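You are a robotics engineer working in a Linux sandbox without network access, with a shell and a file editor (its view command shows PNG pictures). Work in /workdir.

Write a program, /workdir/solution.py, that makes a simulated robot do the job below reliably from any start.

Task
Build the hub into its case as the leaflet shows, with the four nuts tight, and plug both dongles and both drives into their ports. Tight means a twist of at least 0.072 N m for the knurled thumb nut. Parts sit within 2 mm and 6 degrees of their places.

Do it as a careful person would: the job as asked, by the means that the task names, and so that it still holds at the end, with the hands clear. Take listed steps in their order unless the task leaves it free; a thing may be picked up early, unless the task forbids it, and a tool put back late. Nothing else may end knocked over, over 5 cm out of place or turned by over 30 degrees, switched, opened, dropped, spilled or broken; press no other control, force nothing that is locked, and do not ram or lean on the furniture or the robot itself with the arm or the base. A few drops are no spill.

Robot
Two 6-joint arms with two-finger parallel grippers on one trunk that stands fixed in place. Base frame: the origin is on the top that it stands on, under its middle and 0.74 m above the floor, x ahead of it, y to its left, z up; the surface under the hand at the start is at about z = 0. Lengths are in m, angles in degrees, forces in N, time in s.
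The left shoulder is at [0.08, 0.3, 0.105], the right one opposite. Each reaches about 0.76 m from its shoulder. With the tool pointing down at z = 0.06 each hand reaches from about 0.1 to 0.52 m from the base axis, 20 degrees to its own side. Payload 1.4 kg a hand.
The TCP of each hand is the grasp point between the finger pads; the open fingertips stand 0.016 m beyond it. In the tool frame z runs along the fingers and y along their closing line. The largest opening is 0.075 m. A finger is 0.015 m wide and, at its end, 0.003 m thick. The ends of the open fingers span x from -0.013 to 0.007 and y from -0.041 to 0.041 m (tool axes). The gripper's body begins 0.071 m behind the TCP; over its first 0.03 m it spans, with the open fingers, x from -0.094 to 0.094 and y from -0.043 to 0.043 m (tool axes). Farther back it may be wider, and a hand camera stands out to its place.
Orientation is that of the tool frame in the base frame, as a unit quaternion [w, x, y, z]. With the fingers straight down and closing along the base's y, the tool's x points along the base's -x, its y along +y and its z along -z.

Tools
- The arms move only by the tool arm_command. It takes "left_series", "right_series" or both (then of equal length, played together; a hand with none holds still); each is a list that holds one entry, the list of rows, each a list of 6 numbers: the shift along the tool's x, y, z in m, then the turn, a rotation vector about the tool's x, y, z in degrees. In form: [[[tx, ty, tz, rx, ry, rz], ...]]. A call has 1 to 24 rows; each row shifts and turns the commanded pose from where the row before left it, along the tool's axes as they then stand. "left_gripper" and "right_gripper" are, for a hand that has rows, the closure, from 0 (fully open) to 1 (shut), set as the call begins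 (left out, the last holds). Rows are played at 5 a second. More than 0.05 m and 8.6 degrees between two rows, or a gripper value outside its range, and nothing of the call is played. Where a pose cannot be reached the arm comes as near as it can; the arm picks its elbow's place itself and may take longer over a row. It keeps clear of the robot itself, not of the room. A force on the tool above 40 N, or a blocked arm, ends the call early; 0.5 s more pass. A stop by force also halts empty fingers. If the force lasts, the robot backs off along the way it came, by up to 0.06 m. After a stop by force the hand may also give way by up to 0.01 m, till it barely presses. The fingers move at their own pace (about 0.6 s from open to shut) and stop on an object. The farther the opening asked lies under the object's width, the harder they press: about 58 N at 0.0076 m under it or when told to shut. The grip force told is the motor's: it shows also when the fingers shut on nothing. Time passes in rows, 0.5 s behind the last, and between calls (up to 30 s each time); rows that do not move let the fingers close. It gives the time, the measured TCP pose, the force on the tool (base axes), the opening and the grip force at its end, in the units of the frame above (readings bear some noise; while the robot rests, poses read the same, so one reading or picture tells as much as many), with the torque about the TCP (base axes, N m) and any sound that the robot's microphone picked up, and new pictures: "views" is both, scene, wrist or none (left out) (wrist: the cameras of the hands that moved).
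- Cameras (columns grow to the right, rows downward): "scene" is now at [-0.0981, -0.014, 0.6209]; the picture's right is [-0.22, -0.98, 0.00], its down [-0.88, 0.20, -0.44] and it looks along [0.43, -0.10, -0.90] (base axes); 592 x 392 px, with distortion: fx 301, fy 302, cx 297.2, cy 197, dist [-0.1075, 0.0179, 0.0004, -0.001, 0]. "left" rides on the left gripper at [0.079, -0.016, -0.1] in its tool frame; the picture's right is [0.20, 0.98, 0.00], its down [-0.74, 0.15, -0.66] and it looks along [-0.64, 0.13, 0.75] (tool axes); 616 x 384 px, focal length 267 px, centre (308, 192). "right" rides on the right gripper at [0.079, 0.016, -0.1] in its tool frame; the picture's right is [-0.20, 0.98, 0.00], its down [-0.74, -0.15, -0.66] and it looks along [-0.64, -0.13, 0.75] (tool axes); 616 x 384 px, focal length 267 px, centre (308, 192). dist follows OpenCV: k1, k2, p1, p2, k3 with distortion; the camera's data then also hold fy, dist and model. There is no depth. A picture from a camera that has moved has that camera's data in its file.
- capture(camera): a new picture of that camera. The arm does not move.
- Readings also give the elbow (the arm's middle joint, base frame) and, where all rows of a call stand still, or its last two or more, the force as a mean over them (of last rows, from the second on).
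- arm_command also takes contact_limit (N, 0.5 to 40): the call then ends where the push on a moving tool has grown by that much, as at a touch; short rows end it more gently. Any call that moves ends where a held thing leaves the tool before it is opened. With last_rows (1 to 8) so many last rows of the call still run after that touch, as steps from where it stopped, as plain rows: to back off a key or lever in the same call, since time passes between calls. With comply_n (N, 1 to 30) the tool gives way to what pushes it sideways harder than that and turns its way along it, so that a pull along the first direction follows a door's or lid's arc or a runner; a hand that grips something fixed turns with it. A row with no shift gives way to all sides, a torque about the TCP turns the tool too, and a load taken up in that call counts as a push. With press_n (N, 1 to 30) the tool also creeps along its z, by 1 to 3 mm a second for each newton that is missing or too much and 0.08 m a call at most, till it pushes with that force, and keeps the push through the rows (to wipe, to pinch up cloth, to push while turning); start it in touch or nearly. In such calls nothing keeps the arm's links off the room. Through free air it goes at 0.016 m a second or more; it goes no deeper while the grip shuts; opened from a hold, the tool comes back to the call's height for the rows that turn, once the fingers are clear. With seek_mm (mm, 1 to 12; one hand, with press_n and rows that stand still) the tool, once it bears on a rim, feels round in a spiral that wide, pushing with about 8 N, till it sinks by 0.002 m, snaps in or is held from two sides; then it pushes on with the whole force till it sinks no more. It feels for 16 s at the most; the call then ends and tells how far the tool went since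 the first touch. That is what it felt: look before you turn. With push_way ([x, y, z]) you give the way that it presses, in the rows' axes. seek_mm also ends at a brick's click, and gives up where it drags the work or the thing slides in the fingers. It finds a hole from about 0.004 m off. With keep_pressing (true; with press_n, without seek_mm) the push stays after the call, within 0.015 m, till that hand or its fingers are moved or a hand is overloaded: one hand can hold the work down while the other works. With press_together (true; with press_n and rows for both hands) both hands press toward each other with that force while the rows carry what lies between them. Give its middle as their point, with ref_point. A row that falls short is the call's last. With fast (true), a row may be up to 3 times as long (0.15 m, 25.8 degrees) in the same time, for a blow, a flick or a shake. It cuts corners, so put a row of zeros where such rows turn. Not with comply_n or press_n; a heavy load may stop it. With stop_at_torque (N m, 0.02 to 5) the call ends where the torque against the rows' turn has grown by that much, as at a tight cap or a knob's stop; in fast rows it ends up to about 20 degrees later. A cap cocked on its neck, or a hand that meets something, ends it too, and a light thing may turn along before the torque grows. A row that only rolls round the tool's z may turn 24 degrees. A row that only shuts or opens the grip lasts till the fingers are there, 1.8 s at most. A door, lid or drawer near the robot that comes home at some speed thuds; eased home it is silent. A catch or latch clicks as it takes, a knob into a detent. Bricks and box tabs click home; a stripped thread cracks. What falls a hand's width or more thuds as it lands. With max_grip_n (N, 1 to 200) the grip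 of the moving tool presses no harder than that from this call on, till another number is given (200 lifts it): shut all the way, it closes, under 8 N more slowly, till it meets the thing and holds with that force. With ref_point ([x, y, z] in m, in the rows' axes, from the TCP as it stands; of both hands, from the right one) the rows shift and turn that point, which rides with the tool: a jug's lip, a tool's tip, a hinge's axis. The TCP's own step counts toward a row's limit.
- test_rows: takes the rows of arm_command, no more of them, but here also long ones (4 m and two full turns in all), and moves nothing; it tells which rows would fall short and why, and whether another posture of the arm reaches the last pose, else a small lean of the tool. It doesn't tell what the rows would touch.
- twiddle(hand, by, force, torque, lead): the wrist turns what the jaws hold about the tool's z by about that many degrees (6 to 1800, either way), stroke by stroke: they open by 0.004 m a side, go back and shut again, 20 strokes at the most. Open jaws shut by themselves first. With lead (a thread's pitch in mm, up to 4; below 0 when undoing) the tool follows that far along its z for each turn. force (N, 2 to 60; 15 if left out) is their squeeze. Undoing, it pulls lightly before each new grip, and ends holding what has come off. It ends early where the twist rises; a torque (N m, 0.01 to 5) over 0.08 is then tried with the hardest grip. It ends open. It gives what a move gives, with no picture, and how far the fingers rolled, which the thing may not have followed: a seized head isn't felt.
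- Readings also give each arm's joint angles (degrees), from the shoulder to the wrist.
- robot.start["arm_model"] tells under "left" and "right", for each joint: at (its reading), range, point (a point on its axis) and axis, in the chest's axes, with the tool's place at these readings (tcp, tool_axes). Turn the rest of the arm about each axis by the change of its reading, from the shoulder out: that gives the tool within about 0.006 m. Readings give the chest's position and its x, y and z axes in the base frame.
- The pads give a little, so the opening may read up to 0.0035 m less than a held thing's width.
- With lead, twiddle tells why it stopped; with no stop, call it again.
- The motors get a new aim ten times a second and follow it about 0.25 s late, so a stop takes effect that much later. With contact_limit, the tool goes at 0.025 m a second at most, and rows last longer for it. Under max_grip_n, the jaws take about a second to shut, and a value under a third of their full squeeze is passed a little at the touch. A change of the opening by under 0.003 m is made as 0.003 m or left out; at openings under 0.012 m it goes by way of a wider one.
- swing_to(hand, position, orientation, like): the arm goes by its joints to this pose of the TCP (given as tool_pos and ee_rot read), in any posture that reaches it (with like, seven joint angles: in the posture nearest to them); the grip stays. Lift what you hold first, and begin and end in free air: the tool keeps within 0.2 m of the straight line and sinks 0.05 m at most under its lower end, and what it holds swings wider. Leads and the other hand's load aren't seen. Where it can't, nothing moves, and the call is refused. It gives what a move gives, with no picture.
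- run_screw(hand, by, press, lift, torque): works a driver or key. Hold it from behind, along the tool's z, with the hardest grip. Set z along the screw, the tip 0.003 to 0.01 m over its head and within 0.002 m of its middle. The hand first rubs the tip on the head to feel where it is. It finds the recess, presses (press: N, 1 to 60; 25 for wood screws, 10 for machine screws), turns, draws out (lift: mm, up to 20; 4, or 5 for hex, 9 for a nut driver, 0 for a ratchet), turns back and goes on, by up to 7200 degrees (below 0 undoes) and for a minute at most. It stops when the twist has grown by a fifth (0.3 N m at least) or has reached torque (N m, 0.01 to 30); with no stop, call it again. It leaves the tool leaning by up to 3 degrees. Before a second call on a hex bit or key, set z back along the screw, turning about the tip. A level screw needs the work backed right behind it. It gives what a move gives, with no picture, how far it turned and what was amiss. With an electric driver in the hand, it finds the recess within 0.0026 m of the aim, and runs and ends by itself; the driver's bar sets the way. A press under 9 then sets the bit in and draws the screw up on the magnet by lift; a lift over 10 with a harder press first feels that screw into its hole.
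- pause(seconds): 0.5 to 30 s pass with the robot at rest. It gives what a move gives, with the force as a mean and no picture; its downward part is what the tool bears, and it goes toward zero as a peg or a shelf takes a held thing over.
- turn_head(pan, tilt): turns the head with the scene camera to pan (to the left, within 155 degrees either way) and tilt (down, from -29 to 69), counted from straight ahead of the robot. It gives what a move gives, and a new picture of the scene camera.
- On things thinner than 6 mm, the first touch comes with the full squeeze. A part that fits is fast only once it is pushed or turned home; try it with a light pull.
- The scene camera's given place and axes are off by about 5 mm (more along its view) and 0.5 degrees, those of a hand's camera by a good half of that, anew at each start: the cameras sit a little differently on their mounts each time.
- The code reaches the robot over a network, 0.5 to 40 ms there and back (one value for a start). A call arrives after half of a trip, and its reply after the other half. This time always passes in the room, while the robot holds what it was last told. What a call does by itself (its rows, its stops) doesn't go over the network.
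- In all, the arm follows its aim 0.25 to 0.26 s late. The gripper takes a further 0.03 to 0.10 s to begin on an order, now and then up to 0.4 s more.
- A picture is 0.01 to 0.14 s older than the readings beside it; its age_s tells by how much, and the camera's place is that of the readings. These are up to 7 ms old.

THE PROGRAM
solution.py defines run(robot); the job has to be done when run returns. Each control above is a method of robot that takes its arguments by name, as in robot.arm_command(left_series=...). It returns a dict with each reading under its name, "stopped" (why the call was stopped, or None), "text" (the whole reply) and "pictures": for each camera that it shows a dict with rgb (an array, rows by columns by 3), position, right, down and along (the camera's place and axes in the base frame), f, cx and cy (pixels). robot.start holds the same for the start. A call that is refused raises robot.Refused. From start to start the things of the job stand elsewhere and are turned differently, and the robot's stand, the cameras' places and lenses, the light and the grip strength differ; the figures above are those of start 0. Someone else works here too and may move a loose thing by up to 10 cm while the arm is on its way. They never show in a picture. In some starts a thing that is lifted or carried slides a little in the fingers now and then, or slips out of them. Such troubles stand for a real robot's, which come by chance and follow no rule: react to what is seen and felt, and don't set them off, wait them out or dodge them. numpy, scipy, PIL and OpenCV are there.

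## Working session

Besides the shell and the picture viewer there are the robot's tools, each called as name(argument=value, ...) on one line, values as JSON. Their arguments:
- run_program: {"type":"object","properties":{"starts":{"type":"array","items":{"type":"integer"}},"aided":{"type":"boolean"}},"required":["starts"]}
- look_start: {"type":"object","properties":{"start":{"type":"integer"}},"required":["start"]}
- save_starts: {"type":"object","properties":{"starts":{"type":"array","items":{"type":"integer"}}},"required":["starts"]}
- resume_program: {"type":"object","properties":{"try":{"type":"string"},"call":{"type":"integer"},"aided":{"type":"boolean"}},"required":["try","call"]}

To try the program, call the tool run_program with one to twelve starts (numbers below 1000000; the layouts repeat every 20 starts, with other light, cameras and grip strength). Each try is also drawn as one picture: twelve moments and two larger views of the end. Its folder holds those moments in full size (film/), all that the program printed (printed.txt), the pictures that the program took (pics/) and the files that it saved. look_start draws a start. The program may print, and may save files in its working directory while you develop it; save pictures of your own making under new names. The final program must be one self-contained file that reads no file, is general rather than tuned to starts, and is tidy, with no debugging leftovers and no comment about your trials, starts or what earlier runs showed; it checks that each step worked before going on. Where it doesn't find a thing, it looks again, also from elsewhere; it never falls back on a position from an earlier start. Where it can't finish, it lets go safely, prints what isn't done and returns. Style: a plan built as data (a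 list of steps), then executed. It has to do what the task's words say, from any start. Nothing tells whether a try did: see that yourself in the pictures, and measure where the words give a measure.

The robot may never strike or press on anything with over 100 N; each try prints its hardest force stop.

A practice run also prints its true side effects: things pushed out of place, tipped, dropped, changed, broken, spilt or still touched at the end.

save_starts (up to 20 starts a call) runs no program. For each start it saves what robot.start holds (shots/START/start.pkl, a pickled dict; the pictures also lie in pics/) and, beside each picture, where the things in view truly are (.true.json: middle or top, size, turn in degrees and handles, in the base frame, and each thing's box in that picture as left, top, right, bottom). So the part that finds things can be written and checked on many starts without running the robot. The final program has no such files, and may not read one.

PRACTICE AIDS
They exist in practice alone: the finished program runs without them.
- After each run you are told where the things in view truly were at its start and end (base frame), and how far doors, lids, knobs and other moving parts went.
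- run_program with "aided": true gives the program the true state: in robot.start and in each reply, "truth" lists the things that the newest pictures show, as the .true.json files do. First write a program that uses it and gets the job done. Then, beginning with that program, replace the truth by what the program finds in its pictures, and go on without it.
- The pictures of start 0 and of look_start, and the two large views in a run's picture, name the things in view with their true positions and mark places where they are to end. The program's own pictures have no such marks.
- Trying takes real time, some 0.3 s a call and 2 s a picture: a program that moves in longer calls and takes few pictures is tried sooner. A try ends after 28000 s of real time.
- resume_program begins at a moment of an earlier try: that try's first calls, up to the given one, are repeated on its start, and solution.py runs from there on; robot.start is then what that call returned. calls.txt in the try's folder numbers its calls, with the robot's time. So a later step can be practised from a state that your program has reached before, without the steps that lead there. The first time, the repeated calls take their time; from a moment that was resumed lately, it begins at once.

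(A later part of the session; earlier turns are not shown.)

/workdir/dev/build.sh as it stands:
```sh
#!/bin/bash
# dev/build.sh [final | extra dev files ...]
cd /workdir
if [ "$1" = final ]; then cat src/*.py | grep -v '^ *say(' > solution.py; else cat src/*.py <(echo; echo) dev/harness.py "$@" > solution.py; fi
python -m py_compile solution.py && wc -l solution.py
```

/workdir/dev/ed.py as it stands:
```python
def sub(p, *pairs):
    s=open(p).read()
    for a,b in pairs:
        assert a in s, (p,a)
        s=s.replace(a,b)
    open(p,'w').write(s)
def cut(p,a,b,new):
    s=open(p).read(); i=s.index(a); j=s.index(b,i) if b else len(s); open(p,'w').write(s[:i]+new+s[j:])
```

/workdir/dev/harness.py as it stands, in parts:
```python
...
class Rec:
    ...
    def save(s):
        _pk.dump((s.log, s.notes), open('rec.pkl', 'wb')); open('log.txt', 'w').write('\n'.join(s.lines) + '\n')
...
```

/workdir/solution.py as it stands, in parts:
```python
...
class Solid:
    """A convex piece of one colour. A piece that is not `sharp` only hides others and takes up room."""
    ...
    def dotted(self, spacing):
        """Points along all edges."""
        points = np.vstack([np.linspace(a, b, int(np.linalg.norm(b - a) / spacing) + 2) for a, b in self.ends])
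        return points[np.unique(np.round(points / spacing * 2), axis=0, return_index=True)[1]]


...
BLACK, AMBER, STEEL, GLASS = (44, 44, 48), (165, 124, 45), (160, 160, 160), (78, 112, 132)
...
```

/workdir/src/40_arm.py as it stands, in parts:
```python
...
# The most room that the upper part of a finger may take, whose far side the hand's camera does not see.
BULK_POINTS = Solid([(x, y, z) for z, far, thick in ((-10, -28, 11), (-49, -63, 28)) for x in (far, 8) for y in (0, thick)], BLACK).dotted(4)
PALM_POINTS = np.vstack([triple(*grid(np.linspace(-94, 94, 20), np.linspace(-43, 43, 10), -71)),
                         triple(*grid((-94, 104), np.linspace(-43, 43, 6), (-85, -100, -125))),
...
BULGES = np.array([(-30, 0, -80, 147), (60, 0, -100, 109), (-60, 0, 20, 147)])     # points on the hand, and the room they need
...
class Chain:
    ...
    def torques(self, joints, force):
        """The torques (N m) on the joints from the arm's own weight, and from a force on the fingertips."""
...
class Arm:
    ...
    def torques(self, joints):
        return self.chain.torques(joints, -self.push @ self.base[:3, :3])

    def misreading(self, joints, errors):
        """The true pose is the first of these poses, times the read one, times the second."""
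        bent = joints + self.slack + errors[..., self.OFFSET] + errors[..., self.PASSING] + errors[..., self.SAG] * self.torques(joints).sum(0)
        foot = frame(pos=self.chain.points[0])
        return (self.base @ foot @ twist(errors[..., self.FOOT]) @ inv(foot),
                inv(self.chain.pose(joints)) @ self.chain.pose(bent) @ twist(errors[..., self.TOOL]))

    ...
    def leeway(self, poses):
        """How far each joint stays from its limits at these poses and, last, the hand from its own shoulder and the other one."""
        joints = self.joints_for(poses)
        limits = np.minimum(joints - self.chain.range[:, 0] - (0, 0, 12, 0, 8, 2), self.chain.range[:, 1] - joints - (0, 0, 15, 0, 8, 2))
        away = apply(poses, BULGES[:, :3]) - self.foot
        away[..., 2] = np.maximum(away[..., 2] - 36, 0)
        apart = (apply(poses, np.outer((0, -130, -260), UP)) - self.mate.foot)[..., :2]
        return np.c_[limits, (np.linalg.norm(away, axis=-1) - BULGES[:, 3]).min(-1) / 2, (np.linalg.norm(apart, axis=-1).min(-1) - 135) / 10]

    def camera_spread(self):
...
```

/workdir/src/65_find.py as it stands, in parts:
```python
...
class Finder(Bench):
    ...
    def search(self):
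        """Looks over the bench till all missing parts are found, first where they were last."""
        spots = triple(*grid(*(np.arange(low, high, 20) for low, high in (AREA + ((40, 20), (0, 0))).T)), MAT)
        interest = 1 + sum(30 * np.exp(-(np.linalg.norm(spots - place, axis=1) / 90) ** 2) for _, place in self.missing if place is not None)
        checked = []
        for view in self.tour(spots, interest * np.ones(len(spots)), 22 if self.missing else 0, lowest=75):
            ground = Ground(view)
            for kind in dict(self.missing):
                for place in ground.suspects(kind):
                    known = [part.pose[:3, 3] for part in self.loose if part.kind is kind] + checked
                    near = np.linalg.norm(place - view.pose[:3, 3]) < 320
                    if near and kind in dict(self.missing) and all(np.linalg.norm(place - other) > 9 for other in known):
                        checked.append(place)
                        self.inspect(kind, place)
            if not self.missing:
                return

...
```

```bash
cd /workdir && python3 - <<'E'
exec(open('/workdir/dev/ed.py').read())
sub('src/40_arm.py',
("BULK_POINTS = Solid([(x, y, z) for z, far, thick in ((-10, -28, 11), (-49, -63, 28)) for x in (far, 8) for y in (0, thick)], BLACK).dotted(4)",
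 "BULK_POINTS = Solid([(x, y, z) for z, far, thick in ((-10, -28, 11), (-49, -63, 28)) for x in (far, 8) for y in (0, thick)],\n                    BLACK).dotted(4)"),
("        bent = joints + self.slack + errors[..., self.OFFSET] + errors[..., self.PASSING] + errors[..., self.SAG] * self.torques(joints).sum(0)\n",
 "        sag = errors[..., self.SAG] * self.torques(joints).sum(0)\n        bent = joints + self.slack + errors[..., self.OFFSET] + errors[..., self.PASSING] + sag\n"),
("        return np.c_[limits, (np.linalg.norm(away, axis=-1) - BULGES[:, 3]).min(-1) / 2, (np.linalg.norm(apart, axis=-1).min(-1) - 135) / 10]",
 "        return np.c_[limits, (np.linalg.norm(away, axis=-1) - BULGES[:, 3]).min(-1) / 2,\n                     (np.linalg.norm(apart, axis=-1).min(-1) - 135) / 10]"))
sub('src/65_find.py',
("        interest = 1 + sum(30 * np.exp(-(np.linalg.norm(spots - place, axis=1) / 90) ** 2) for _, place in self.missing if place is not None)",
 "        last_seen = [place for _, place in self.missing if place is not None]\n        interest = 1 + sum(30 * np.exp(-(np.linalg.norm(spots - place, axis=1) / 90) ** 2) for place in last_seen)"))
E
awk 'length>140 {print FILENAME": "FNR": "length}' src/*.py; grep -n "contextlib" src/*.py | head; dev/build.sh final && cp solution.py old/final_055.py && rm -rf old/src_055 && cp -r src old/src_055 && diff old/final_054.py solution.py; (python3 -m pyflakes solution.py 2>&1 || true) | head; OMP_NUM_THREADS=1 timeout 200 python3 dev/replan.py 14 045_start222 2>&1 | tail -5
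```

```text
src/00_head.py:1:import contextlib
src/40_arm.py:313:            with contextlib.suppress(Trouble):
src/50_bench.py:186:            with contextlib.suppress(Trouble):
src/70_skills.py:142:                with contextlib.suppress(Trouble):
src/70_skills.py:147:                    with contextlib.suppress(Trouble):
src/70_skills.py:385:            with contextlib.suppress(Trouble):
1893 solution.py
521c521,522
< BULK_POINTS = Solid([(x, y, z) for z, far, thick in ((-10, -28, 11), (-49, -63, 28)) for x in (far, 8) for y in (0, thick)], BLACK).dotted(4)
---
> BULK_POINTS = Solid([(x, y, z) for z, far, thick in ((-10, -28, 11), (-49, -63, 28)) for x in (far, 8) for y in (0, thick)],
>                     BLACK).dotted(4)
640c641,642
<         bent = joints + self.slack + errors[..., self.OFFSET] + errors[..., self.PASSING] + errors[..., self.SAG] * self.torques(joints).sum(0)
---
>         sag = errors[..., self.SAG] * self.torques(joints).sum(0)
>         bent = joints + self.slack + errors[..., self.OFFSET] + errors[..., self.PASSING] + sag
700c702,703
<         return np.c_[limits, (np.linalg.norm(away, axis=-1) - BULGES[:, 3]).min(-1) / 2, (np.linalg.norm(apart, axis=-1).min(-1) - 135) / 10]
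---
>         return np.c_[limits, (np.linalg.norm(away, axis=-1) - BULGES[:, 3]).min(-1) / 2,
>                      (np.linalg.norm(apart, axis=-1).min(-1) - 135) / 10]
1369c1372,1373
<         interest = 1 + sum(30 * np.exp(-(np.linalg.norm(spots - place, axis=1) / 90) ** 2) for _, place in self.missing if place is not None)
---
>         last_seen = [place for _, place in self.missing if place is not None]
>         interest = 1 + sum(30 * np.exp(-(np.linalg.norm(spots - place, axis=1) / 90) ** 2) for place in last_seen)
1409c1413,1415
<         part, spreads = arm.load, [np.diag([0.4, 0.15, 0.4, 0, 1, 0]), np.diag([2, 0.2, 2, 0, 6, 0])]
---
>         part = arm.load
>         pitch = 1 if part.kind is DONGLE else 6     # a dongle is seen end on, so a shift is easily taken for a turn
>         spreads = [np.diag([0.4, 0.15, 0.4, 0, 1, 0]), np.diag([2, 0.2, 2, 0, pitch, 0])]
1538c1544,1545
<                 arm.press(arm.pose, 0 * UP)
---
>                 with contextlib.suppress(Trouble):
>                     arm.press(arm.pose, 0 * UP)
1542c1549,1550
<                     arm.follow([clear] * 2, pace=3)
---
>                     with contextlib.suppress(Trouble):
>                         arm.follow([clear] * 2, pace=3)
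python3.13: No module named pyflakes
same
```

run_program(starts=[302,305,306,307,309,310,311,314,315,316,320,328])

```text
start 302: the program ran to its end; ended at 2289 s after 1207 calls; force stops 0; side effects: none; picture: runs/055_start302/film.png
truly, at the start (base frame, m): soldered hub middle [0.321, 0.08, 0.028], turned -90.0 degrees; case cover middle [0.321, -0.19, 0.026], turned -90.0 degrees; knurled thumb nut middle [0.463, -0.164, 0.015], turned -32.0 degrees; knurled thumb nut middle [0.37, -0.049, 0.015], turned 147.0 degrees; knurled thumb nut middle [0.439, 0.161, 0.015], turned 110.0 degrees; knurled thumb nut middle [0.438, 0.032, 0.015], turned -108.0 degrees; short dongle middle [0.399, 0.055, 0.023], turned -90.0 degrees; long drive middle [0.387, -0.21, 0.023], turned -90.0 degrees; short dongle middle [0.399, -0.165, 0.023], turned -90.0 degrees; long drive middle [0.387, 0.1, 0.023], turned -90.0 degrees; yellow towel middle [0.311, 0.331, 0.022], its own corners [[0.363, 0.442, 0.007], [0.267, 0.43, 0.001], [0.25, 0.373, 0.009], [0.389, 0.239, 0.001]], 20% lying open; case bottom middle [0.311, -0.055, 0.043], turned -90.0 degrees; case kit board middle [0.321, -0.055, 0.015], turned -90.0 degrees; hub case leaflet middle [0.597, -0.032, 0.133], turned -90.0 degrees; teal t-shirt middle [0.268, -0.629, 0.046], its own corners (two of the hem, then the upper outer ends) [[0.169, -0.586, 0.002], [0.201, -0.605, 0.001], [0.171, -0.669, 0.03], [0.171, -0.654, 0.004]], the middle of its top edge [0.326, -0.65, 0.078], 12% lying open
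truly, at the end (base frame, m): soldered hub middle [0.311, -0.056, 0.044], turned -90.0 degrees; case cover middle [0.311, -0.056, 0.055], turned -90.0 degrees; long spacer middle [0.287, -0.079, 0.047], turned 174.0 degrees; short spacer middle [0.334, -0.032, 0.036], turned -19.0 degrees; long spacer middle [0.334, -0.079, 0.047], turned 157.0 degrees; short spacer middle [0.287, -0.032, 0.036], turned -19.0 degrees; long spacer middle [0.287, -0.033, 0.047], turned -28.0 degrees; long spacer middle [0.334, -0.032, 0.047], turned 27.0 degrees; knurled thumb nut middle [0.287, -0.032, 0.061], turned -33.0 degrees; knurled thumb nut middle [0.287, -0.079, 0.061], turned -162.0 degrees; knurled thumb nut middle [0.334, -0.032, 0.061], turned 126.0 degrees; knurled thumb nut middle [0.334, -0.079, 0.061], turned 44.0 degrees; short dongle middle [0.299, -0.022, 0.044], turned -180.0 degrees; long drive middle [0.322, -0.01, 0.044], turned -180.0 degrees; short dongle middle [0.323, -0.09, 0.044], turned 0.0 degrees; long drive middle [0.299, -0.102, 0.044], turned 0.0 degrees

start 305: the program ran to its end; ended at 2168 s after 1169 calls; force stops 0; side effects: none; picture: runs/055_start305/film.png
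truly, at the start (base frame, m): soldered hub middle [0.321, 0.18, 0.028], turned -90.0 degrees; case cover middle [0.321, -0.09, 0.026], turned -90.0 degrees; knurled thumb nut middle [0.412, -0.196, 0.005], turned -113.0 degrees; knurled thumb nut middle [0.28, -0.079, 0.015], turned 51.0 degrees; short dongle middle [0.399, 0.155, 0.023], turned -90.0 degrees; long drive middle [0.387, -0.11, 0.023], turned -90.0 degrees; short dongle middle [0.399, -0.065, 0.023], turned -90.0 degrees; long drive middle [0.387, 0.2, 0.023], turned -90.0 degrees; yellow towel middle [0.311, 0.431, 0.022], its own corners [[0.363, 0.542, 0.007], [0.267, 0.53, 0.001], [0.25, 0.473, 0.009], [0.389, 0.339, 0.001]], 20% lying open; teal t-shirt middle [0.268, -0.529, 0.046], its own corners (two of the hem, then the upper outer ends) [[0.169, -0.486, 0.002], [0.201, -0.505, 0.001], [0.171, -0.569, 0.03], [0.171, -0.554, 0.004]], the middle of its top edge [0.326, -0.55, 0.078], 12% lying open; case bottom middle [0.311, 0.045, 0.043], turned -90.0 degrees; case kit board middle [0.321, 0.045, 0.015], turned -90.0 degrees; hub case leaflet middle [0.591, 0.047, 0.133], turned -91.0 degrees
truly, at the end (base frame, m): soldered hub middle [0.311, 0.045, 0.044], turned -90.0 degrees; case cover middle [0.311, 0.045, 0.055], turned -90.0 degrees; knurled thumb nut middle [0.287, 0.022, 0.061], turned 58.0 degrees; short dongle middle [0.299, 0.079, 0.044], turned 179.0 degrees; long drive middle [0.323, 0.091, 0.044], turned -180.0 degrees; short dongle middle [0.323, 0.011, 0.044], turned 0.0 degrees; long drive middle [0.3, -0.001, 0.044], turned 1.0 degrees; teal t-shirt middle [0.268, -0.529, 0.046], its own corners (two of the hem, then the upper outer ends) [[0.169, -0.486, 0.002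], [0.201, -0.505, 0.001], [0.171, -0.569, 0.03], [0.171, -0.554, 0.004]], the middle of its top edge [0.326, -0.55, 0.078], 12% lying open; yellow towel middle [0.311, 0.431, 0.022], its own corners [[0.363, 0.542, 0.007], [0.267, 0.53, 0.001], [0.25, 0.473, 0.009], [0.389, 0.339, 0.001]], 20% lying open; case bottom middle [0.311, 0.045, 0.043], turned -90.0 degrees

start 306: the program ran to its end; ended at 2259 s after 1211 calls; force stops 0; side effects: none; picture: runs/055_start306/film.png
truly, at the start (base frame, m): soldered hub middle [0.371, 0.18, 0.028], turned -90.0 degrees; case cover middle [0.371, -0.09, 0.026], turned -90.0 degrees; knurled thumb nut middle [0.489, 0.065, 0.015], turned 50.0 degrees; knurled thumb nut middle [0.41, 0.129, 0.015], turned -80.0 degrees; knurled thumb nut middle [0.503, 0.11, 0.015], turned 29.0 degrees; short dongle middle [0.449, 0.155, 0.023], turned -90.0 degrees; long drive middle [0.437, -0.11, 0.023], turned -90.0 degrees; short dongle middle [0.449, -0.065, 0.023], turned -90.0 degrees; long drive middle [0.437, 0.2, 0.023], turned -90.0 degrees; yellow towel middle [0.361, 0.431, 0.022], its own corners [[0.413, 0.542, 0.007], [0.317, 0.53, 0.001], [0.3, 0.473, 0.009], [0.439, 0.339, 0.001]], 20% lying open; teal t-shirt middle [0.318, -0.529, 0.046], its own corners (two of the hem, then the upper outer ends) [[0.219, -0.486, 0.002], [0.251, -0.505, 0.001], [0.221, -0.569, 0.03], [0.221, -0.554, 0.004]], the middle of its top edge [0.376, -0.55, 0.078], 12% lying open; case bottom middle [0.361, 0.045, 0.043], turned -90.0 degrees; case kit board middle [0.371, 0.045, 0.015], turned -90.0 degrees; hub case leaflet middle [0.65, 0.035, 0.133], turned -90.0 degrees
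truly, at the end (base frame, m): soldered hub middle [0.361, 0.044, 0.044], turned -90.0 degrees; case cover middle [0.361, 0.044, 0.055], turned -90.0 degrees; long spacer middle [0.384, 0.067, 0.047], turned -20.0 degrees; knurled thumb nut middle [0.384, 0.067, 0.061], turned -18.0 degrees; knurled thumb nut middle [0.337, 0.021, 0.061], turned -71.0 degrees; short dongle middle [0.349, 0.078, 0.044], turned 180.0 degrees; long drive middle [0.373, 0.09, 0.044], turned -180.0 degrees; short dongle middle [0.373, 0.01, 0.044], turned 0.0 degrees; long drive middle [0.349, -0.002, 0.045], turned 0.0 degrees; teal t-shirt middle [0.318, -0.529, 0.046], its own corners (two of the hem, then the upper outer ends) [[0.219, -0.486, 0.002], [0.251, -0.505, 0.001], [0.221, -0.569, 0.03], [0.221, -0.554, 0.004]], the middle of its top edge [0.376, -0.55, 0.078], 12% lying open; yellow towel middle [0.361, 0.431, 0.022], its own corners [[0.413, 0.542, 0.007], [0.317, 0.53, 0.001], [0.3, 0.473, 0.009], [0.439, 0.339, 0.001]], 20% lying open

start 307: the program ran to its end; ended at 2312 s after 1214 calls; force stops 0; side effects: none; picture: runs/055_start307/film.png
truly, at the start (base frame, m): soldered hub middle [0.371, 0.13, 0.028], turned -90.0 degrees; case cover middle [0.371, -0.14, 0.026], turned -90.0 degrees; knurled thumb nut middle [0.451, 0.207, 0.015], turned -100.0 degrees; short dongle middle [0.449, 0.105, 0.023], turned -90.0 degrees; long drive middle [0.437, -0.16, 0.023], turned -90.0 degrees; short dongle middle [0.449, -0.115, 0.023], turned -90.0 degrees; long drive middle [0.437, 0.15, 0.023], turned -90.0 degrees; yellow towel middle [0.361, 0.381, 0.022], its own corners [[0.413, 0.492, 0.007], [0.317, 0.48, 0.001], [0.3, 0.423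, 0.009], [0.439, 0.289, 0.001]], 20% lying open; teal t-shirt middle [0.318, -0.579, 0.046], its own corners (two of the hem, then the upper outer ends) [[0.219, -0.536, 0.002], [0.251, -0.555, 0.001], [0.221, -0.619, 0.03], [0.221, -0.604, 0.004]], the middle of its top edge [0.376, -0.6, 0.078], 12% lying open; case bottom middle [0.361, -0.005, 0.043], turned -90.0 degrees; case kit board middle [0.371, -0.005, 0.015], turned -90.0 degrees; hub case leaflet middle [0.643, -0.021, 0.133], turned -89.0 degrees
truly, at the end (base frame, m): soldered hub middle [0.361, -0.005, 0.044], turned -90.0 degrees; case cover middle [0.361, -0.006, 0.055], turned -90.0 degrees; short spacer middle [0.337, -0.029, 0.036], turned -159.0 degrees; long spacer middle [0.384, -0.029, 0.047], turned -113.0 degrees; long spacer middle [0.337, -0.029, 0.047], turned -22.0 degrees; knurled thumb nut middle [0.384, -0.029, 0.061], turned 12.0 degrees; knurled thumb nut middle [0.337, -0.029, 0.061], turned -105.0 degrees; short dongle middle [0.349, 0.028, 0.044], turned -180.0 degrees; long drive middle [0.372, 0.04, 0.044], turned -180.0 degrees; short dongle middle [0.373, -0.039, 0.044], turned 0.0 degrees; long drive middle [0.349, -0.051, 0.044], turned 0.0 degrees; teal t-shirt middle [0.318, -0.579, 0.046], its own corners (two of the hem, then the upper outer ends) [[0.219, -0.536, 0.002], [0.251, -0.555, 0.001], [0.221, -0.619, 0.03], [0.221, -0.604, 0.004]], the middle of its top edge [0.376, -0.6, 0.078], 12% lying open; yellow towel middle [0.361, 0.381, 0.022], its own corners [[0.413, 0.492, 0.007], [0.317, 0.48, 0.001], [0.3, 0.423, 0.009], [0.439, 0.289, 0.001]], 20% lying open; blue test lead middle [0.393, 0.82, 0.002]

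start 309: the program ran to its end; ended at 2490 s after 1288 calls; force stops 0; side effects: none; picture: runs/055_start309/film.png
truly, at the start (base frame, m): soldered hub middle [0.371, 0.08, 0.028], turned -90.0 degrees; case cover middle [0.371, -0.19, 0.026], turned -90.0 degrees; knurled thumb nut middle [0.407, 0.187, 0.005], turned -136.0 degrees; knurled thumb nut middle [0.364, 0.176, 0.006], turned -151.0 degrees; knurled thumb nut middle [0.46, -0.253, 0.015], turned 3.0 degrees; knurled thumb nut middle [0.504, -0.081, 0.015], turned -164.0 degrees; short dongle middle [0.449, 0.055, 0.023], turned -90.0 degrees; long drive middle [0.437, -0.21, 0.023], turned -90.0 degrees; short dongle middle [0.449, -0.165, 0.023], turned -90.0 degrees; long drive middle [0.437, 0.1, 0.023], turned -90.0 degrees; yellow towel middle [0.361, 0.331, 0.022], its own corners [[0.413, 0.442, 0.007], [0.317, 0.43, 0.001], [0.3, 0.373, 0.009], [0.439, 0.239, 0.001]], 20% lying open; case bottom middle [0.361, -0.055, 0.043], turned -90.0 degrees; case kit board middle [0.371, -0.055, 0.015], turned -90.0 degrees; teal t-shirt middle [0.318, -0.629, 0.046], its own corners (two of the hem, then the upper outer ends) [[0.219, -0.586, 0.002], [0.251, -0.605, 0.001], [0.221, -0.669, 0.03], [0.221, -0.654, 0.004]], the middle of its top edge [0.376, -0.65, 0.078], 12% lying open; hub case leaflet middle [0.644, -0.034, 0.133], turned -89.0 degrees
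truly, at the end (base frame, m): soldered hub middle [0.36, -0.056, 0.044], turned -90.0 degrees; case cover middle [0.36, -0.056, 0.055], turned -90.0 degrees; long spacer middle [0.337, -0.079, 0.047], turned -7.0 degrees; short spacer middle [0.383, -0.032, 0.036], turned -18.0 degrees; long spacer middle [0.383, -0.033, 0.047], turned 113.0 degrees; short spacer middle [0.337, -0.032, 0.036], turned -61.0 degrees; long spacer middle [0.337, -0.033, 0.047], turned 70.0 degrees; long spacer middle [0.384, -0.079, 0.047], turned 126.0 degrees; knurled thumb nut middle [0.383, -0.032, 0.061], turned 88.0 degrees; knurled thumb nut middle [0.383, -0.079, 0.061], turned 1.0 degrees; knurled thumb nut middle [0.337, -0.079, 0.061], turned 65.0 degrees; knurled thumb nut middle [0.337, -0.032, 0.061], turned -15.0 degrees; short dongle middle [0.348, -0.022, 0.044], turned -180.0 degrees; long drive middle [0.372, -0.01, 0.044], turned -180.0 degrees; short dongle middle [0.372, -0.09, 0.044], turned 0.0 degrees; long drive middle [0.349, -0.102, 0.044], turned 1.0 degrees

start 310: the program ran to its end; ended at 2350 s after 1255 calls; force stops 0; side effects: none; picture: runs/055_start310/film.png
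truly, at the start (base frame, m): soldered hub middle [0.371, 0.13, 0.028], turned -90.0 degrees; case cover middle [0.371, -0.14, 0.026], turned -90.0 degrees; knurled thumb nut middle [0.396, -0.19, 0.015], turned -60.0 degrees; knurled thumb nut middle [0.391, -0.094, 0.015], turned 94.0 degrees; short dongle middle [0.449, 0.105, 0.023], turned -90.0 degrees; long drive middle [0.437, -0.16, 0.023], turned -90.0 degrees; short dongle middle [0.449, -0.115, 0.023], turned -90.0 degrees; long drive middle [0.437, 0.15, 0.023], turned -90.0 degrees; yellow towel middle [0.361, 0.381, 0.022], its own corners [[0.413, 0.492, 0.007], [0.317, 0.48, 0.001], [0.3, 0.423, 0.009], [0.439, 0.289, 0.001]], 20% lying open; teal t-shirt middle [0.318, -0.579, 0.046], its own corners (two of the hem, then the upper outer ends) [[0.219, -0.536, 0.002], [0.251, -0.555, 0.001], [0.221, -0.619, 0.03], [0.221, -0.604, 0.004]], the middle of its top edge [0.376, -0.6, 0.078], 12% lying open; case bottom middle [0.361, -0.005, 0.043], turned -90.0 degrees; case kit board middle [0.371, -0.005, 0.015], turned -90.0 degrees; hub case leaflet middle [0.642, -0.009, 0.133], turned -89.0 degrees
truly, at the end (base frame, m): soldered hub middle [0.361, -0.007, 0.044], turned -90.0 degrees; case cover middle [0.36, -0.007, 0.055], turned -90.0 degrees; short spacer middle [0.337, -0.03, 0.036], turned -152.0 degrees; long spacer middle [0.337, -0.03, 0.047], turned 157.0 degrees; long spacer middle [0.384, -0.03, 0.047], turned -140.0 degrees; knurled thumb nut middle [0.337, -0.03, 0.061], turned 12.0 degrees; knurled thumb nut middle [0.337, 0.017, 0.061], turned 148.0 degrees; knurled thumb nut middle [0.384, -0.03, 0.061], turned 149.0 degrees; knurled thumb nut middle [0.384, 0.017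, 0.061], turned 136.0 degrees; short dongle middle [0.349, 0.027, 0.044], turned -180.0 degrees; long drive middle [0.372, 0.039, 0.044], turned -180.0 degrees; short dongle middle [0.373, -0.041, 0.044], turned 0.0 degrees; long drive middle [0.349, -0.053, 0.044], turned 0.0 degrees; teal t-shirt middle [0.318, -0.579, 0.046], its own corners (two of the hem, then the upper outer ends) [[0.219, -0.536, 0.002], [0.251, -0.555, 0.001], [0.221, -0.619, 0.03], [0.221, -0.604, 0.004]], the middle of its top edge [0.376, -0.6, 0.078], 12% lying open; yellow towel middle [0.361, 0.381, 0.022], its own corners [[0.413, 0.492, 0.007], [0.317, 0.48, 0.001], [0.3, 0.423, 0.009], [0.439, 0.289, 0.001]], 20% lying open; blue test lead middle [0.393, 0.82, 0.002]

start 311: the program ran to its end; ended at 2139 s after 1159 calls; force stops 0; side effects: none; picture: runs/055_start311/film.png
truly, at the start (base frame, m): soldered hub middle [0.271, 0.08, 0.028], turned -90.0 degrees; case cover middle [0.271, -0.19, 0.026], turned -90.0 degrees; knurled thumb nut middle [0.233, -0.186, 0.015], turned -10.0 degrees; knurled thumb nut middle [0.262, -0.134, 0.015], turned -104.0 degrees; knurled thumb nut middle [0.243, -0.232, 0.015], turned 67.0 degrees; knurled thumb nut middle [0.406, -0.247, 0.015], turned -22.0 degrees; short dongle middle [0.349, 0.055, 0.023], turned -90.0 degrees; long drive middle [0.337, -0.21, 0.023], turned -90.0 degrees; short dongle middle [0.349, -0.165, 0.023], turned -90.0 degrees; long drive middle [0.337, 0.1, 0.023], turned -90.0 degrees; yellow towel middle [0.261, 0.331, 0.022], its own corners [[0.313, 0.442, 0.007], [0.217, 0.43, 0.001], [0.2, 0.373, 0.009], [0.339, 0.239, 0.001]], 20% lying open; hub case leaflet middle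 [0.536, -0.061, 0.133], turned -91.0 degrees; case bottom middle [0.261, -0.055, 0.043], turned -90.0 degrees; case kit board middle [0.271, -0.055, 0.015], turned -90.0 degrees; teal t-shirt middle [0.218, -0.629, 0.046], its own corners (two of the hem, then the upper outer ends) [[0.119, -0.586, 0.002], [0.151, -0.605, 0.001], [0.121, -0.669, 0.03], [0.121, -0.654, 0.004]], the middle of its top edge [0.276, -0.65, 0.078], 12% lying open
truly, at the end (base frame, m): soldered hub middle [0.261, -0.058, 0.044], turned -90.0 degrees; case cover middle [0.261, -0.058, 0.055], turned -90.0 degrees; knurled thumb nut middle [0.237, -0.034, 0.061], turned 74.0 degrees; knurled thumb nut middle [0.284, -0.081, 0.061], turned -33.0 degrees; knurled thumb nut middle [0.237, -0.081, 0.061], turned 117.0 degrees; knurled thumb nut middle [0.284, -0.034, 0.061], turned -30.0 degrees; short dongle middle [0.249, -0.024, 0.044], turned 180.0 degrees; long drive middle [0.273, -0.012, 0.044], turned 180.0 degrees; short dongle middle [0.273, -0.092, 0.044], turned 0.0 degrees; long drive middle [0.249, -0.104, 0.044], turned 0.0 degrees; yellow towel middle [0.261, 0.331, 0.022], its own corners [[0.313, 0.442, 0.007], [0.217, 0.43, 0.001], [0.2, 0.373, 0.009], [0.339, 0.239, 0.001]], 20% lying open; teal t-shirt middle [0.218, -0.629, 0.046], its own corners (two of the hem, then the upper outer ends) [[0.119, -0.586, 0.002], [0.151, -0.605, 0.001], [0.121, -0.669, 0.03], [0.121, -0.654, 0.004]], the middle of its top edge [0.276, -0.65, 0.078], 12% lying open; blue narrow plug middle [0.4, 0.75, 0.004], turned -90.0 degrees; case bottom middle [0.26, -0.057, 0.043], turned -90.0 degrees; case kit board middle [0.271, -0.057, 0.015], turned -90.0 degrees

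start 314: the program ran to its end; ended at 2483 s after 1280 calls; force stops 0; side effects: none; picture: runs/055_start314/film.png
truly, at the start (base frame, m): soldered hub middle [0.371, 0.13, 0.028], turned -90.0 degrees; case cover middle [0.371, -0.14, 0.026], turned -90.0 degrees; knurled thumb nut middle [0.501, -0.167, 0.015], turned 68.0 degrees; knurled thumb nut middle [0.373, 0.188, 0.015], turned -108.0 degrees; short dongle middle [0.449, 0.105, 0.023], turned -90.0 degrees; long drive middle [0.437, -0.16, 0.023], turned -90.0 degrees; short dongle middle [0.449, -0.115, 0.023], turned -90.0 degrees; long drive middle [0.437, 0.15, 0.023], turned -90.0 degrees; yellow towel middle [0.361, 0.381, 0.022], its own corners [[0.413, 0.492, 0.007], [0.317, 0.48, 0.001], [0.3, 0.423, 0.009], [0.439, 0.289, 0.001]], 20% lying open; teal t-shirt middle [0.318, -0.579, 0.046], its own corners (two of the hem, then the upper outer ends) [[0.219, -0.536, 0.002], [0.251, -0.555, 0.001], [0.221, -0.619, 0.03], [0.221, -0.604, 0.004]], the middle of its top edge [0.376, -0.6, 0.078], 12% lying open; case bottom middle [0.361, -0.005, 0.043], turned -90.0 degrees; hub case leaflet middle [0.645, -0.106, 0.133], turned -91.0 degrees; case kit board middle [0.371, -0.005, 0.015], turned -90.0 degrees
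truly, at the end (base frame, m): soldered hub middle [0.361, -0.007, 0.044], turned -90.0 degrees; case cover middle [0.361, -0.007, 0.055], turned -90.0 degrees; long spacer middle [0.384, -0.03, 0.047], turned -152.0 degrees; short spacer middle [0.337, -0.03, 0.036], turned -176.0 degrees; long spacer middle [0.337, -0.03, 0.047], turned -105.0 degrees; knurled thumb nut middle [0.337, -0.03, 0.061], turned -55.0 degrees; knurled thumb nut middle [0.384, -0.03, 0.061], turned -136.0 degrees; knurled thumb nut middle [0.337, 0.017, 0.061], turned -107.0 degrees; short dongle middle [0.349, 0.027, 0.044], turned 180.0 degrees; long drive middle [0.373, 0.039, 0.044], turned -180.0 degrees; short dongle middle [0.373, -0.041, 0.044], turned 0.0 degrees; long drive middle [0.349, -0.053, 0.044], turned 1.0 degrees; teal t-shirt middle [0.318, -0.579, 0.046], its own corners (two of the hem, then the upper outer ends) [[0.219, -0.536, 0.002], [0.251, -0.555, 0.001], [0.221, -0.619, 0.03], [0.221, -0.604, 0.004]], the middle of its top edge [0.376, -0.6, 0.078], 12% lying open; yellow towel middle [0.361, 0.381, 0.022], its own corners [[0.413, 0.492, 0.007], [0.317, 0.48, 0.001], [0.3, 0.423, 0.009], [0.439, 0.289, 0.001]], 20% lying open; blue test lead middle [0.393, 0.82, 0.002]

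start 315: the program ran to its end; ended at 2392 s after 1247 calls; force stops 0; side effects: none; picture: runs/055_start315/film.png
truly, at the start (base frame, m): soldered hub middle [0.371, 0.13, 0.028], turned -90.0 degrees; case cover middle [0.371, -0.14, 0.026], turned -90.0 degrees; knurled thumb nut middle [0.402, 0.197, 0.015], turned -92.0 degrees; knurled thumb nut middle [0.442, -0.081, 0.015], turned -90.0 degrees; short dongle middle [0.449, 0.105, 0.023], turned -90.0 degrees; long drive middle [0.437, -0.16, 0.023], turned -90.0 degrees; short dongle middle [0.449, -0.115, 0.023], turned -90.0 degrees; long drive middle [0.437, 0.15, 0.023], turned -90.0 degrees; yellow towel middle [0.361, 0.381, 0.022], its own corners [[0.413, 0.492, 0.007], [0.317, 0.48, 0.001], [0.3, 0.423, 0.009], [0.439, 0.289, 0.001]], 20% lying open; teal t-shirt middle [0.318, -0.579, 0.046], its own corners (two of the hem, then the upper outer ends) [[0.219, -0.536, 0.002], [0.251, -0.555, 0.001], [0.221, -0.619, 0.03], [0.221, -0.604, 0.004]], the middle of its top edge [0.376, -0.6, 0.078], 12% lying open; case bottom middle [0.361, -0.005, 0.043], turned -90.0 degrees; case kit board middle [0.371, -0.005, 0.015], turned -90.0 degrees; hub case leaflet middle [0.642, 0.01, 0.133], turned -92.0 degrees
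truly, at the end (base frame, m): soldered hub middle [0.36, -0.006, 0.044], turned -90.0 degrees; case cover middle [0.36, -0.006, 0.055], turned -90.0 degrees; long spacer middle [0.337, -0.029, 0.047], turned -80.0 degrees; short spacer middle [0.338, -0.029, 0.036], turned -151.0 degrees; long spacer middle [0.384, -0.03, 0.047], turned -135.0 degrees; knurled thumb nut middle [0.384, -0.029, 0.061], turned -68.0 degrees; knurled thumb nut middle [0.337, -0.029, 0.061], turned -78.0 degrees; short dongle middle [0.348, 0.028, 0.044], turned -180.0 degrees; long drive middle [0.372, 0.04, 0.044], turned -180.0 degrees; short dongle middle [0.372, -0.04, 0.044], turned 0.0 degrees; long drive middle [0.349, -0.052, 0.044], turned 1.0 degrees; teal t-shirt middle [0.318, -0.579, 0.046], its own corners (two of the hem, then the upper outer ends) [[0.219, -0.536, 0.002], [0.251, -0.555, 0.001], [0.221, -0.619, 0.03], [0.221, -0.604, 0.004]], the middle of its top edge [0.376, -0.6, 0.078], 12% lying open; yellow towel middle [0.361, 0.381, 0.022], its own corners [[0.413, 0.492, 0.007], [0.317, 0.48, 0.001], [0.3, 0.423, 0.009], [0.439, 0.289, 0.001]], 20% lying open; blue test lead middle [0.393, 0.82, 0.002]

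start 316: the program ran to its end; ended at 2217 s after 1203 calls; force stops 0; side effects: none; picture: runs/055_start316/film.png
truly, at the start (base frame, m): soldered hub middle [0.321, 0.08, 0.028], turned -90.0 degrees; case cover middle [0.321, -0.19, 0.026], turned -90.0 degrees; long spacer middle [0.165, -0.087, 0.003], turned 90.0 degrees; knurled thumb nut middle [0.28, 0.089, 0.015], turned 135.0 degrees; knurled thumb nut middle [0.373, -0.054, 0.015], turned -2.0 degrees; knurled thumb nut middle [0.467, -0.097, 0.015], turned 168.0 degrees; knurled thumb nut middle [0.316, -0.263, 0.015], turned -172.0 degrees; short dongle middle [0.399, 0.055, 0.023], turned -90.0 degrees; long drive middle [0.387, -0.21, 0.023], turned -90.0 degrees; short dongle middle [0.399, -0.165, 0.023], turned -90.0 degrees; long drive middle [0.387, 0.1, 0.023], turned -90.0 degrees; yellow towel middle [0.311, 0.331, 0.022], its own corners [[0.363, 0.442, 0.007], [0.267, 0.43, 0.001], [0.25, 0.373, 0.009], [0.389, 0.239, 0.001]], 20% lying open; case bottom middle [0.311, -0.055, 0.043], turned -90.0 degrees; case kit board middle [0.321, -0.055, 0.015], turned -90.0 degrees; hub case leaflet middle [0.586, -0.055, 0.133], turned -90.0 degrees; teal t-shirt middle [0.268, -0.629, 0.046], its own corners (two of the hem, then the upper outer ends) [[0.169, -0.586, 0.002], [0.201, -0.605, 0.001], [0.171, -0.669, 0.03], [0.171, -0.654, 0.004]], the middle of its top edge [0.326, -0.65, 0.078], 12% lying open
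truly, at the end (base frame, m): soldered hub middle [0.31, -0.054, 0.044], turned -90.0 degrees; case cover middle [0.311, -0.053, 0.055], turned -90.0 degrees; long spacer middle [0.287, -0.03, 0.047], turned 113.0 degrees; short spacer middle [0.333, -0.031, 0.036], turned -107.0 degrees; long spacer middle [0.333, -0.03, 0.047], turned 108.0 degrees; short spacer middle [0.287, -0.03, 0.036], turned -18.0 degrees; long spacer middle [0.334, -0.077, 0.047], turned 3.0 degrees; knurled thumb nut middle [0.333, -0.077, 0.061], turned -136.0 degrees; knurled thumb nut middle [0.287, -0.03, 0.061], turned 59.0 degrees; knurled thumb nut middle [0.333, -0.03, 0.061], turned 150.0 degrees; knurled thumb nut middle [0.287, -0.077, 0.061], turned -73.0 degrees; short dongle middle [0.298, -0.02, 0.044], turned 180.0 degrees; long drive middle [0.322, -0.008, 0.044], turned 180.0 degrees; short dongle middle [0.322, -0.087, 0.044], turned 0.0 degrees; long drive middle [0.299, -0.099, 0.044], turned 0.0 degrees; yellow towel middle [0.311, 0.331, 0.022], its own corners [[0.363, 0.442, 0.007], [0.267, 0.43, 0.001], [0.25, 0.373, 0.009], [0.389, 0.239, 0.001]], 20% lying open

start 320: the program ran to its end; ended at 2283 s after 1229 calls; force stops 0; side effects: none; picture: runs/055_start320/film.png
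truly, at the start (base frame, m): soldered hub middle [0.321, 0.18, 0.028], turned -90.0 degrees; case cover middle [0.321, -0.09, 0.026], turned -90.0 degrees; long spacer middle [0.165, 0.123, 0.003], turned 178.0 degrees; knurled thumb nut middle [0.37, 0.03, 0.015], turned 173.0 degrees; knurled thumb nut middle [0.428, 0.233, 0.015], turned 5.0 degrees; knurled thumb nut middle [0.335, 0.091, 0.015], turned 38.0 degrees; knurled thumb nut middle [0.441, 0.162, 0.015], turned -59.0 degrees; short dongle middle [0.399, 0.155, 0.023], turned -90.0 degrees; long drive middle [0.387, -0.11, 0.023], turned -90.0 degrees; short dongle middle [0.399, -0.065, 0.023], turned -90.0 degrees; long drive middle [0.387, 0.2, 0.023], turned -90.0 degrees; yellow towel middle [0.311, 0.431, 0.022], its own corners [[0.363, 0.542, 0.007], [0.267, 0.53, 0.001], [0.25, 0.473, 0.009], [0.389, 0.339, 0.001]], 20% lying open; teal t-shirt middle [0.268, -0.529, 0.046], its own corners (two of the hem, then the upper outer ends) [[0.169, -0.486, 0.002], [0.201, -0.505, 0.001], [0.171, -0.569, 0.03], [0.171, -0.554, 0.004]], the middle of its top edge [0.326, -0.55, 0.078], 12% lying open; case bottom middle [0.311, 0.045, 0.043], turned -90.0 degrees; case kit board middle [0.321, 0.045, 0.015], turned -90.0 degrees; hub case leaflet middle [0.593, 0.047, 0.133], turned -91.0 degrees
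truly, at the end (base frame, m): soldered hub middle [0.31, 0.047, 0.044], turned -90.0 degrees; case cover middle [0.311, 0.047, 0.055], turned -90.0 degrees; long spacer middle [0.334, 0.07, 0.047], turned 14.0 degrees; knurled thumb nut middle [0.287, 0.07, 0.061], turned -166.0 degrees; knurled thumb nut middle [0.287, 0.024, 0.061], turned -15.0 degrees; knurled thumb nut middle [0.334, 0.07, 0.061], turned -54.0 degrees; knurled thumb nut middle [0.334, 0.024, 0.061], turned -30.0 degrees; short dongle middle [0.298, 0.081, 0.044], turned -180.0 degrees; long drive middle [0.322, 0.093, 0.044], turned -180.0 degrees; short dongle middle [0.323, 0.013, 0.044], turned 0.0 degrees; long drive middle [0.299, 0.001, 0.044], turned 0.0 degrees; teal t-shirt middle [0.268, -0.529, 0.046], its own corners (two of the hem, then the upper outer ends) [[0.169, -0.486, 0.002], [0.201, -0.505, 0.001], [0.171, -0.569, 0.03], [0.171, -0.554, 0.004]], the middle of its top edge [0.326, -0.55, 0.078], 12% lying open; yellow towel middle [0.311, 0.431, 0.022], its own corners [[0.363, 0.542, 0.007], [0.267, 0.53, 0.001], [0.25, 0.473, 0.009], [0.389, 0.339, 0.001]], 20% lying open; case bottom middle [0.31, 0.047, 0.043], turned -90.0 degrees

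start 328: the program ran to its end; ended at 2073 s after 1124 calls; force stops 0; side effects: none; picture: runs/055_start328/film.png
truly, at the start (base frame, m): soldered hub middle [0.321, 0.23, 0.028], turned -90.0 degrees; case cover middle [0.321, -0.04, 0.026], turned -90.0 degrees; knurled thumb nut middle [0.441, -0.118, 0.015], turned 109.0 degrees; knurled thumb nut middle [0.437, 0.273, 0.015], turned -2.0 degrees; short dongle middle [0.399, 0.205, 0.023], turned -90.0 degrees; long drive middle [0.387, -0.06, 0.023], turned -90.0 degrees; short dongle middle [0.399, -0.015, 0.023], turned -90.0 degrees; long drive middle [0.387, 0.25, 0.023], turned -90.0 degrees; yellow towel middle [0.311, 0.481, 0.022], its own corners [[0.363, 0.592, 0.007], [0.267, 0.58, 0.001], [0.25, 0.523, 0.009], [0.389, 0.389, 0.001]], 20% lying open; teal t-shirt middle [0.268, -0.479, 0.046], its own corners (two of the hem, then the upper outer ends) [[0.169, -0.436, 0.002], [0.201, -0.455, 0.001], [0.171, -0.519, 0.03], [0.171, -0.504, 0.004]], the middle of its top edge [0.326, -0.5, 0.078], 12% lying open; case bottom middle [0.311, 0.095, 0.043], turned -90.0 degrees; case kit board middle [0.321, 0.095, 0.015], turned -90.0 degrees; hub case leaflet middle [0.589, 0.106, 0.133], turned -91.0 degrees
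truly, at the end (base frame, m): soldered hub middle [0.311, 0.095, 0.044], turned -90.0 degrees; case cover middle [0.311, 0.095, 0.055], turned -90.0 degrees; short spacer middle [0.287, 0.071, 0.036], turned 163.0 degrees; long spacer middle [0.287, 0.072, 0.047], turned -69.0 degrees; knurled thumb nut middle [0.334, 0.118, 0.061], turned -165.0 degrees; knurled thumb nut middle [0.287, 0.072, 0.061], turned 60.0 degrees; knurled thumb nut middle [0.287, 0.118, 0.061], turned -123.0 degrees; knurled thumb nut middle [0.334, 0.072, 0.061], turned 59.0 degrees; short dongle middle [0.299, 0.129, 0.044], turned 180.0 degrees; long drive middle [0.323, 0.141, 0.044], turned 180.0 degrees; short dongle middle [0.323, 0.061, 0.044], turned 0.0 degrees; long drive middle [0.299, 0.049, 0.045], turned 1.0 degrees; teal t-shirt middle [0.268, -0.479, 0.046], its own corners (two of the hem, then the upper outer ends) [[0.169, -0.436, 0.002], [0.201, -0.455, 0.001], [0.171, -0.519, 0.03], [0.171, -0.504, 0.004]], the middle of its top edge [0.326, -0.5, 0.078], 12% lying open; yellow towel middle [0.311, 0.481, 0.022], its own corners [[0.363, 0.592, 0.007], [0.267, 0.58, 0.001], [0.25, 0.523, 0.009], [0.389, 0.389, 0.001]], 20% lying open; case bottom middle [0.311, 0.095, 0.043], turned -90.0 degrees; case kit board middle [0.321, 0.095, 0.015], turned -90.0 degrees
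```

```bash
cd /workdir && for s in 302 305 306 307 309 310 311 314 315 316 320 328; do echo "== $s: $(cat runs/055_start$s/printed.txt | tr '\n' '|')"; done; ls runs/055_start305 runs/055_start305/film; ls runs/055_start305/pics | tail -8; tail -5 runs/055_start305/calls.txt | cut -c1-300; grep -c . runs/055_start305/calls.txt
```

```text
== 302: 
== 305: 
== 306: 
== 307: 
== 309: 
== 310: 
== 311: 
== 314: 
== 315: 
== 316: 
== 320: 
== 328: 
runs/055_start305:
calls.txt
film
film.png
pics
printed.txt
solution.py

runs/055_start305/film:
00_0s.png
01_58s.png
02_103s.png
03_206s.png
04_343s.png
05_527s.png
06_726s.png
07_994s.png
08_1224s.png
09_1512s.png
10_1766s.png
11_2168s.png
957_left.json
957_left.png
970_left.json
970_left.png
984_left.json
984_left.png
997_left.json
997_left.png
1165 2156.0 s arm_command
1166 2157.5 s arm_command
1167 2161.7 s arm_command
1168 2167.1 s arm_command
1169 2168.2 s arm_command
1169
```

View /workdir/runs/055_start305/film.png

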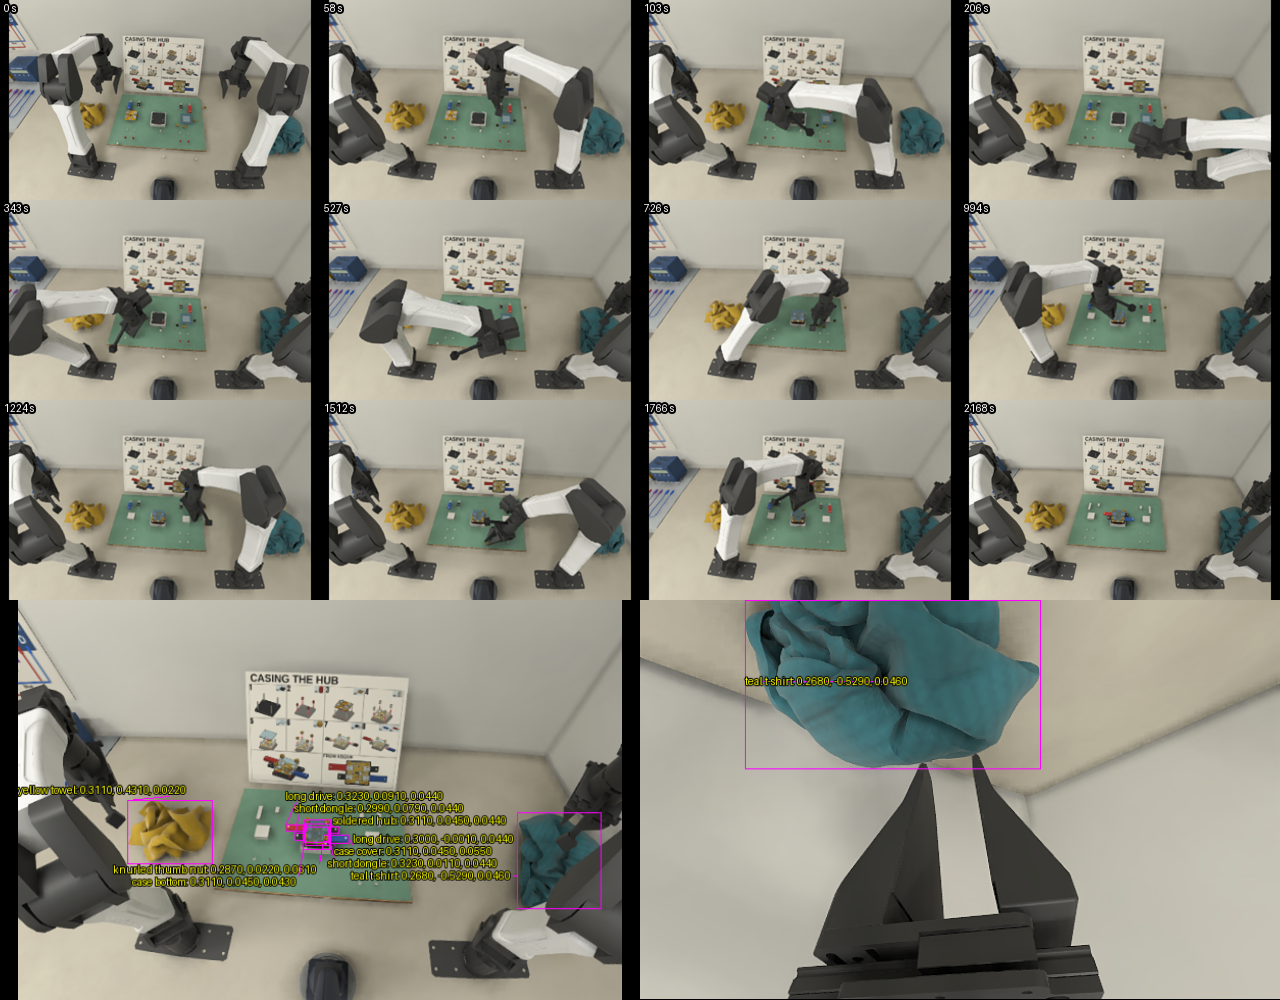

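```bash
cd /workdir && python3 - <<'E'
import glob,os,re
from PIL import Image, ImageDraw
starts=[302,305,306,307,309,310,311,314,315,316,320,328]
W,H=616,384
for k,group in enumerate((starts[:6],starts[6:])):
    sheet=Image.new('RGB',(W*2,H*3))
    for i,s in enumerate(group):
        fs=sorted(glob.glob(f'runs/055_start{s}/pics/*.png'),key=lambda f:int(os.path.basename(f).split('_')[0]))
        fs=[f for f in fs if 'scene' not in f]
        im=Image.open(fs[-1]).convert('RGB'); ImageDraw.Draw(im).text((5,5),f'{s} {os.path.basename(fs[-1])}',fill=(255,255,0))
        print(s,[os.path.basename(f) for f in fs[-4:]],len(fs))
        sheet.paste(im,((i%2)*W,(i//2)*H))
    sheet.save(f'/tmp/end055_{k}.png')
E
sed -n 1,200p src/90_run.py
```

```text
302 ['1226_right.png', '1233_right.png', '1238_right.png', '1264_right.png'] 175
305 ['1186_right.png', '1190_right.png', '1204_right.png', '1226_right.png'] 166
306 ['1235_right.png', '1241_right.png', '1245_right.png', '1268_right.png'] 184
307 ['1241_right.png', '1246_right.png', '1250_right.png', '1273_right.png'] 176
309 ['1317_right.png', '1322_right.png', '1328_right.png', '1349_right.png'] 185
310 ['1284_right.png', '1289_right.png', '1293_right.png', '1313_right.png'] 187
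311 ['1185_right.png', '1190_right.png', '1214_right.png', '1217_left.png'] 169
314 ['1287_right.png', '1299_right.png', '1314_right.png', '1337_right.png'] 176
315 ['1273_right.png', '1278_right.png', '1282_right.png', '1303_right.png'] 185
316 ['1223_right.png', '1230_right.png', '1235_right.png', '1259_right.png'] 176
320 ['1240_right.png', '1244_right.png', '1264_right.png', '1284_right.png'] 175
328 ['1146_right.png', '1150_right.png', '1159_right.png', '1180_right.png'] 164
# ---------------------------------------------------------------- the job


def port(kind, side, end):
    """The seat of a plug in the port on the left (1) or right (-1) side, at the far (1) or near (-1) end."""
    return shift(11.85 * end, (39 - SOCKET + kind.front) * side, 12.45) @ spin(z=-90 * side)


# Each step: the skill, the part, and its seat in the frame of the case bottom's top face.
PLAN = ([('stack', SHORT, shift(x, y, 4)) for x, y in POSTS]
        + [('stack', HUB, shift(z=8.8))]
        + [('stack', LONG, shift(x, y, 15.6)) for x, y in POSTS]
        + [('stack', COVER, shift(z=23.1))]
        + [('screw', NUT, shift(x, y, 29.1)) for x, y in POSTS]
        + [('plug_in', kind, port(kind, side, end))
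           for kind, side, end in ((DONGLE, 1, -1), (DONGLE, -1, 1), (RED_DRIVE, 1, 1), (BLUE_DRIVE, -1, -1))])


def run(robot):
    worker, left = None, list(PLAN)
    try:
        worker = Worker(robot)
        worker.prepare()
        while left:
            worker.carry_out(*left[0])
            del left[0]
    except Exception as trouble:
        print(f'Stopped: {trouble}.')
        print('Not done:', ', '.join(f'{skill} {kind.name}' for skill, kind, _ in left))
    if worker:
        worker.finish()
```

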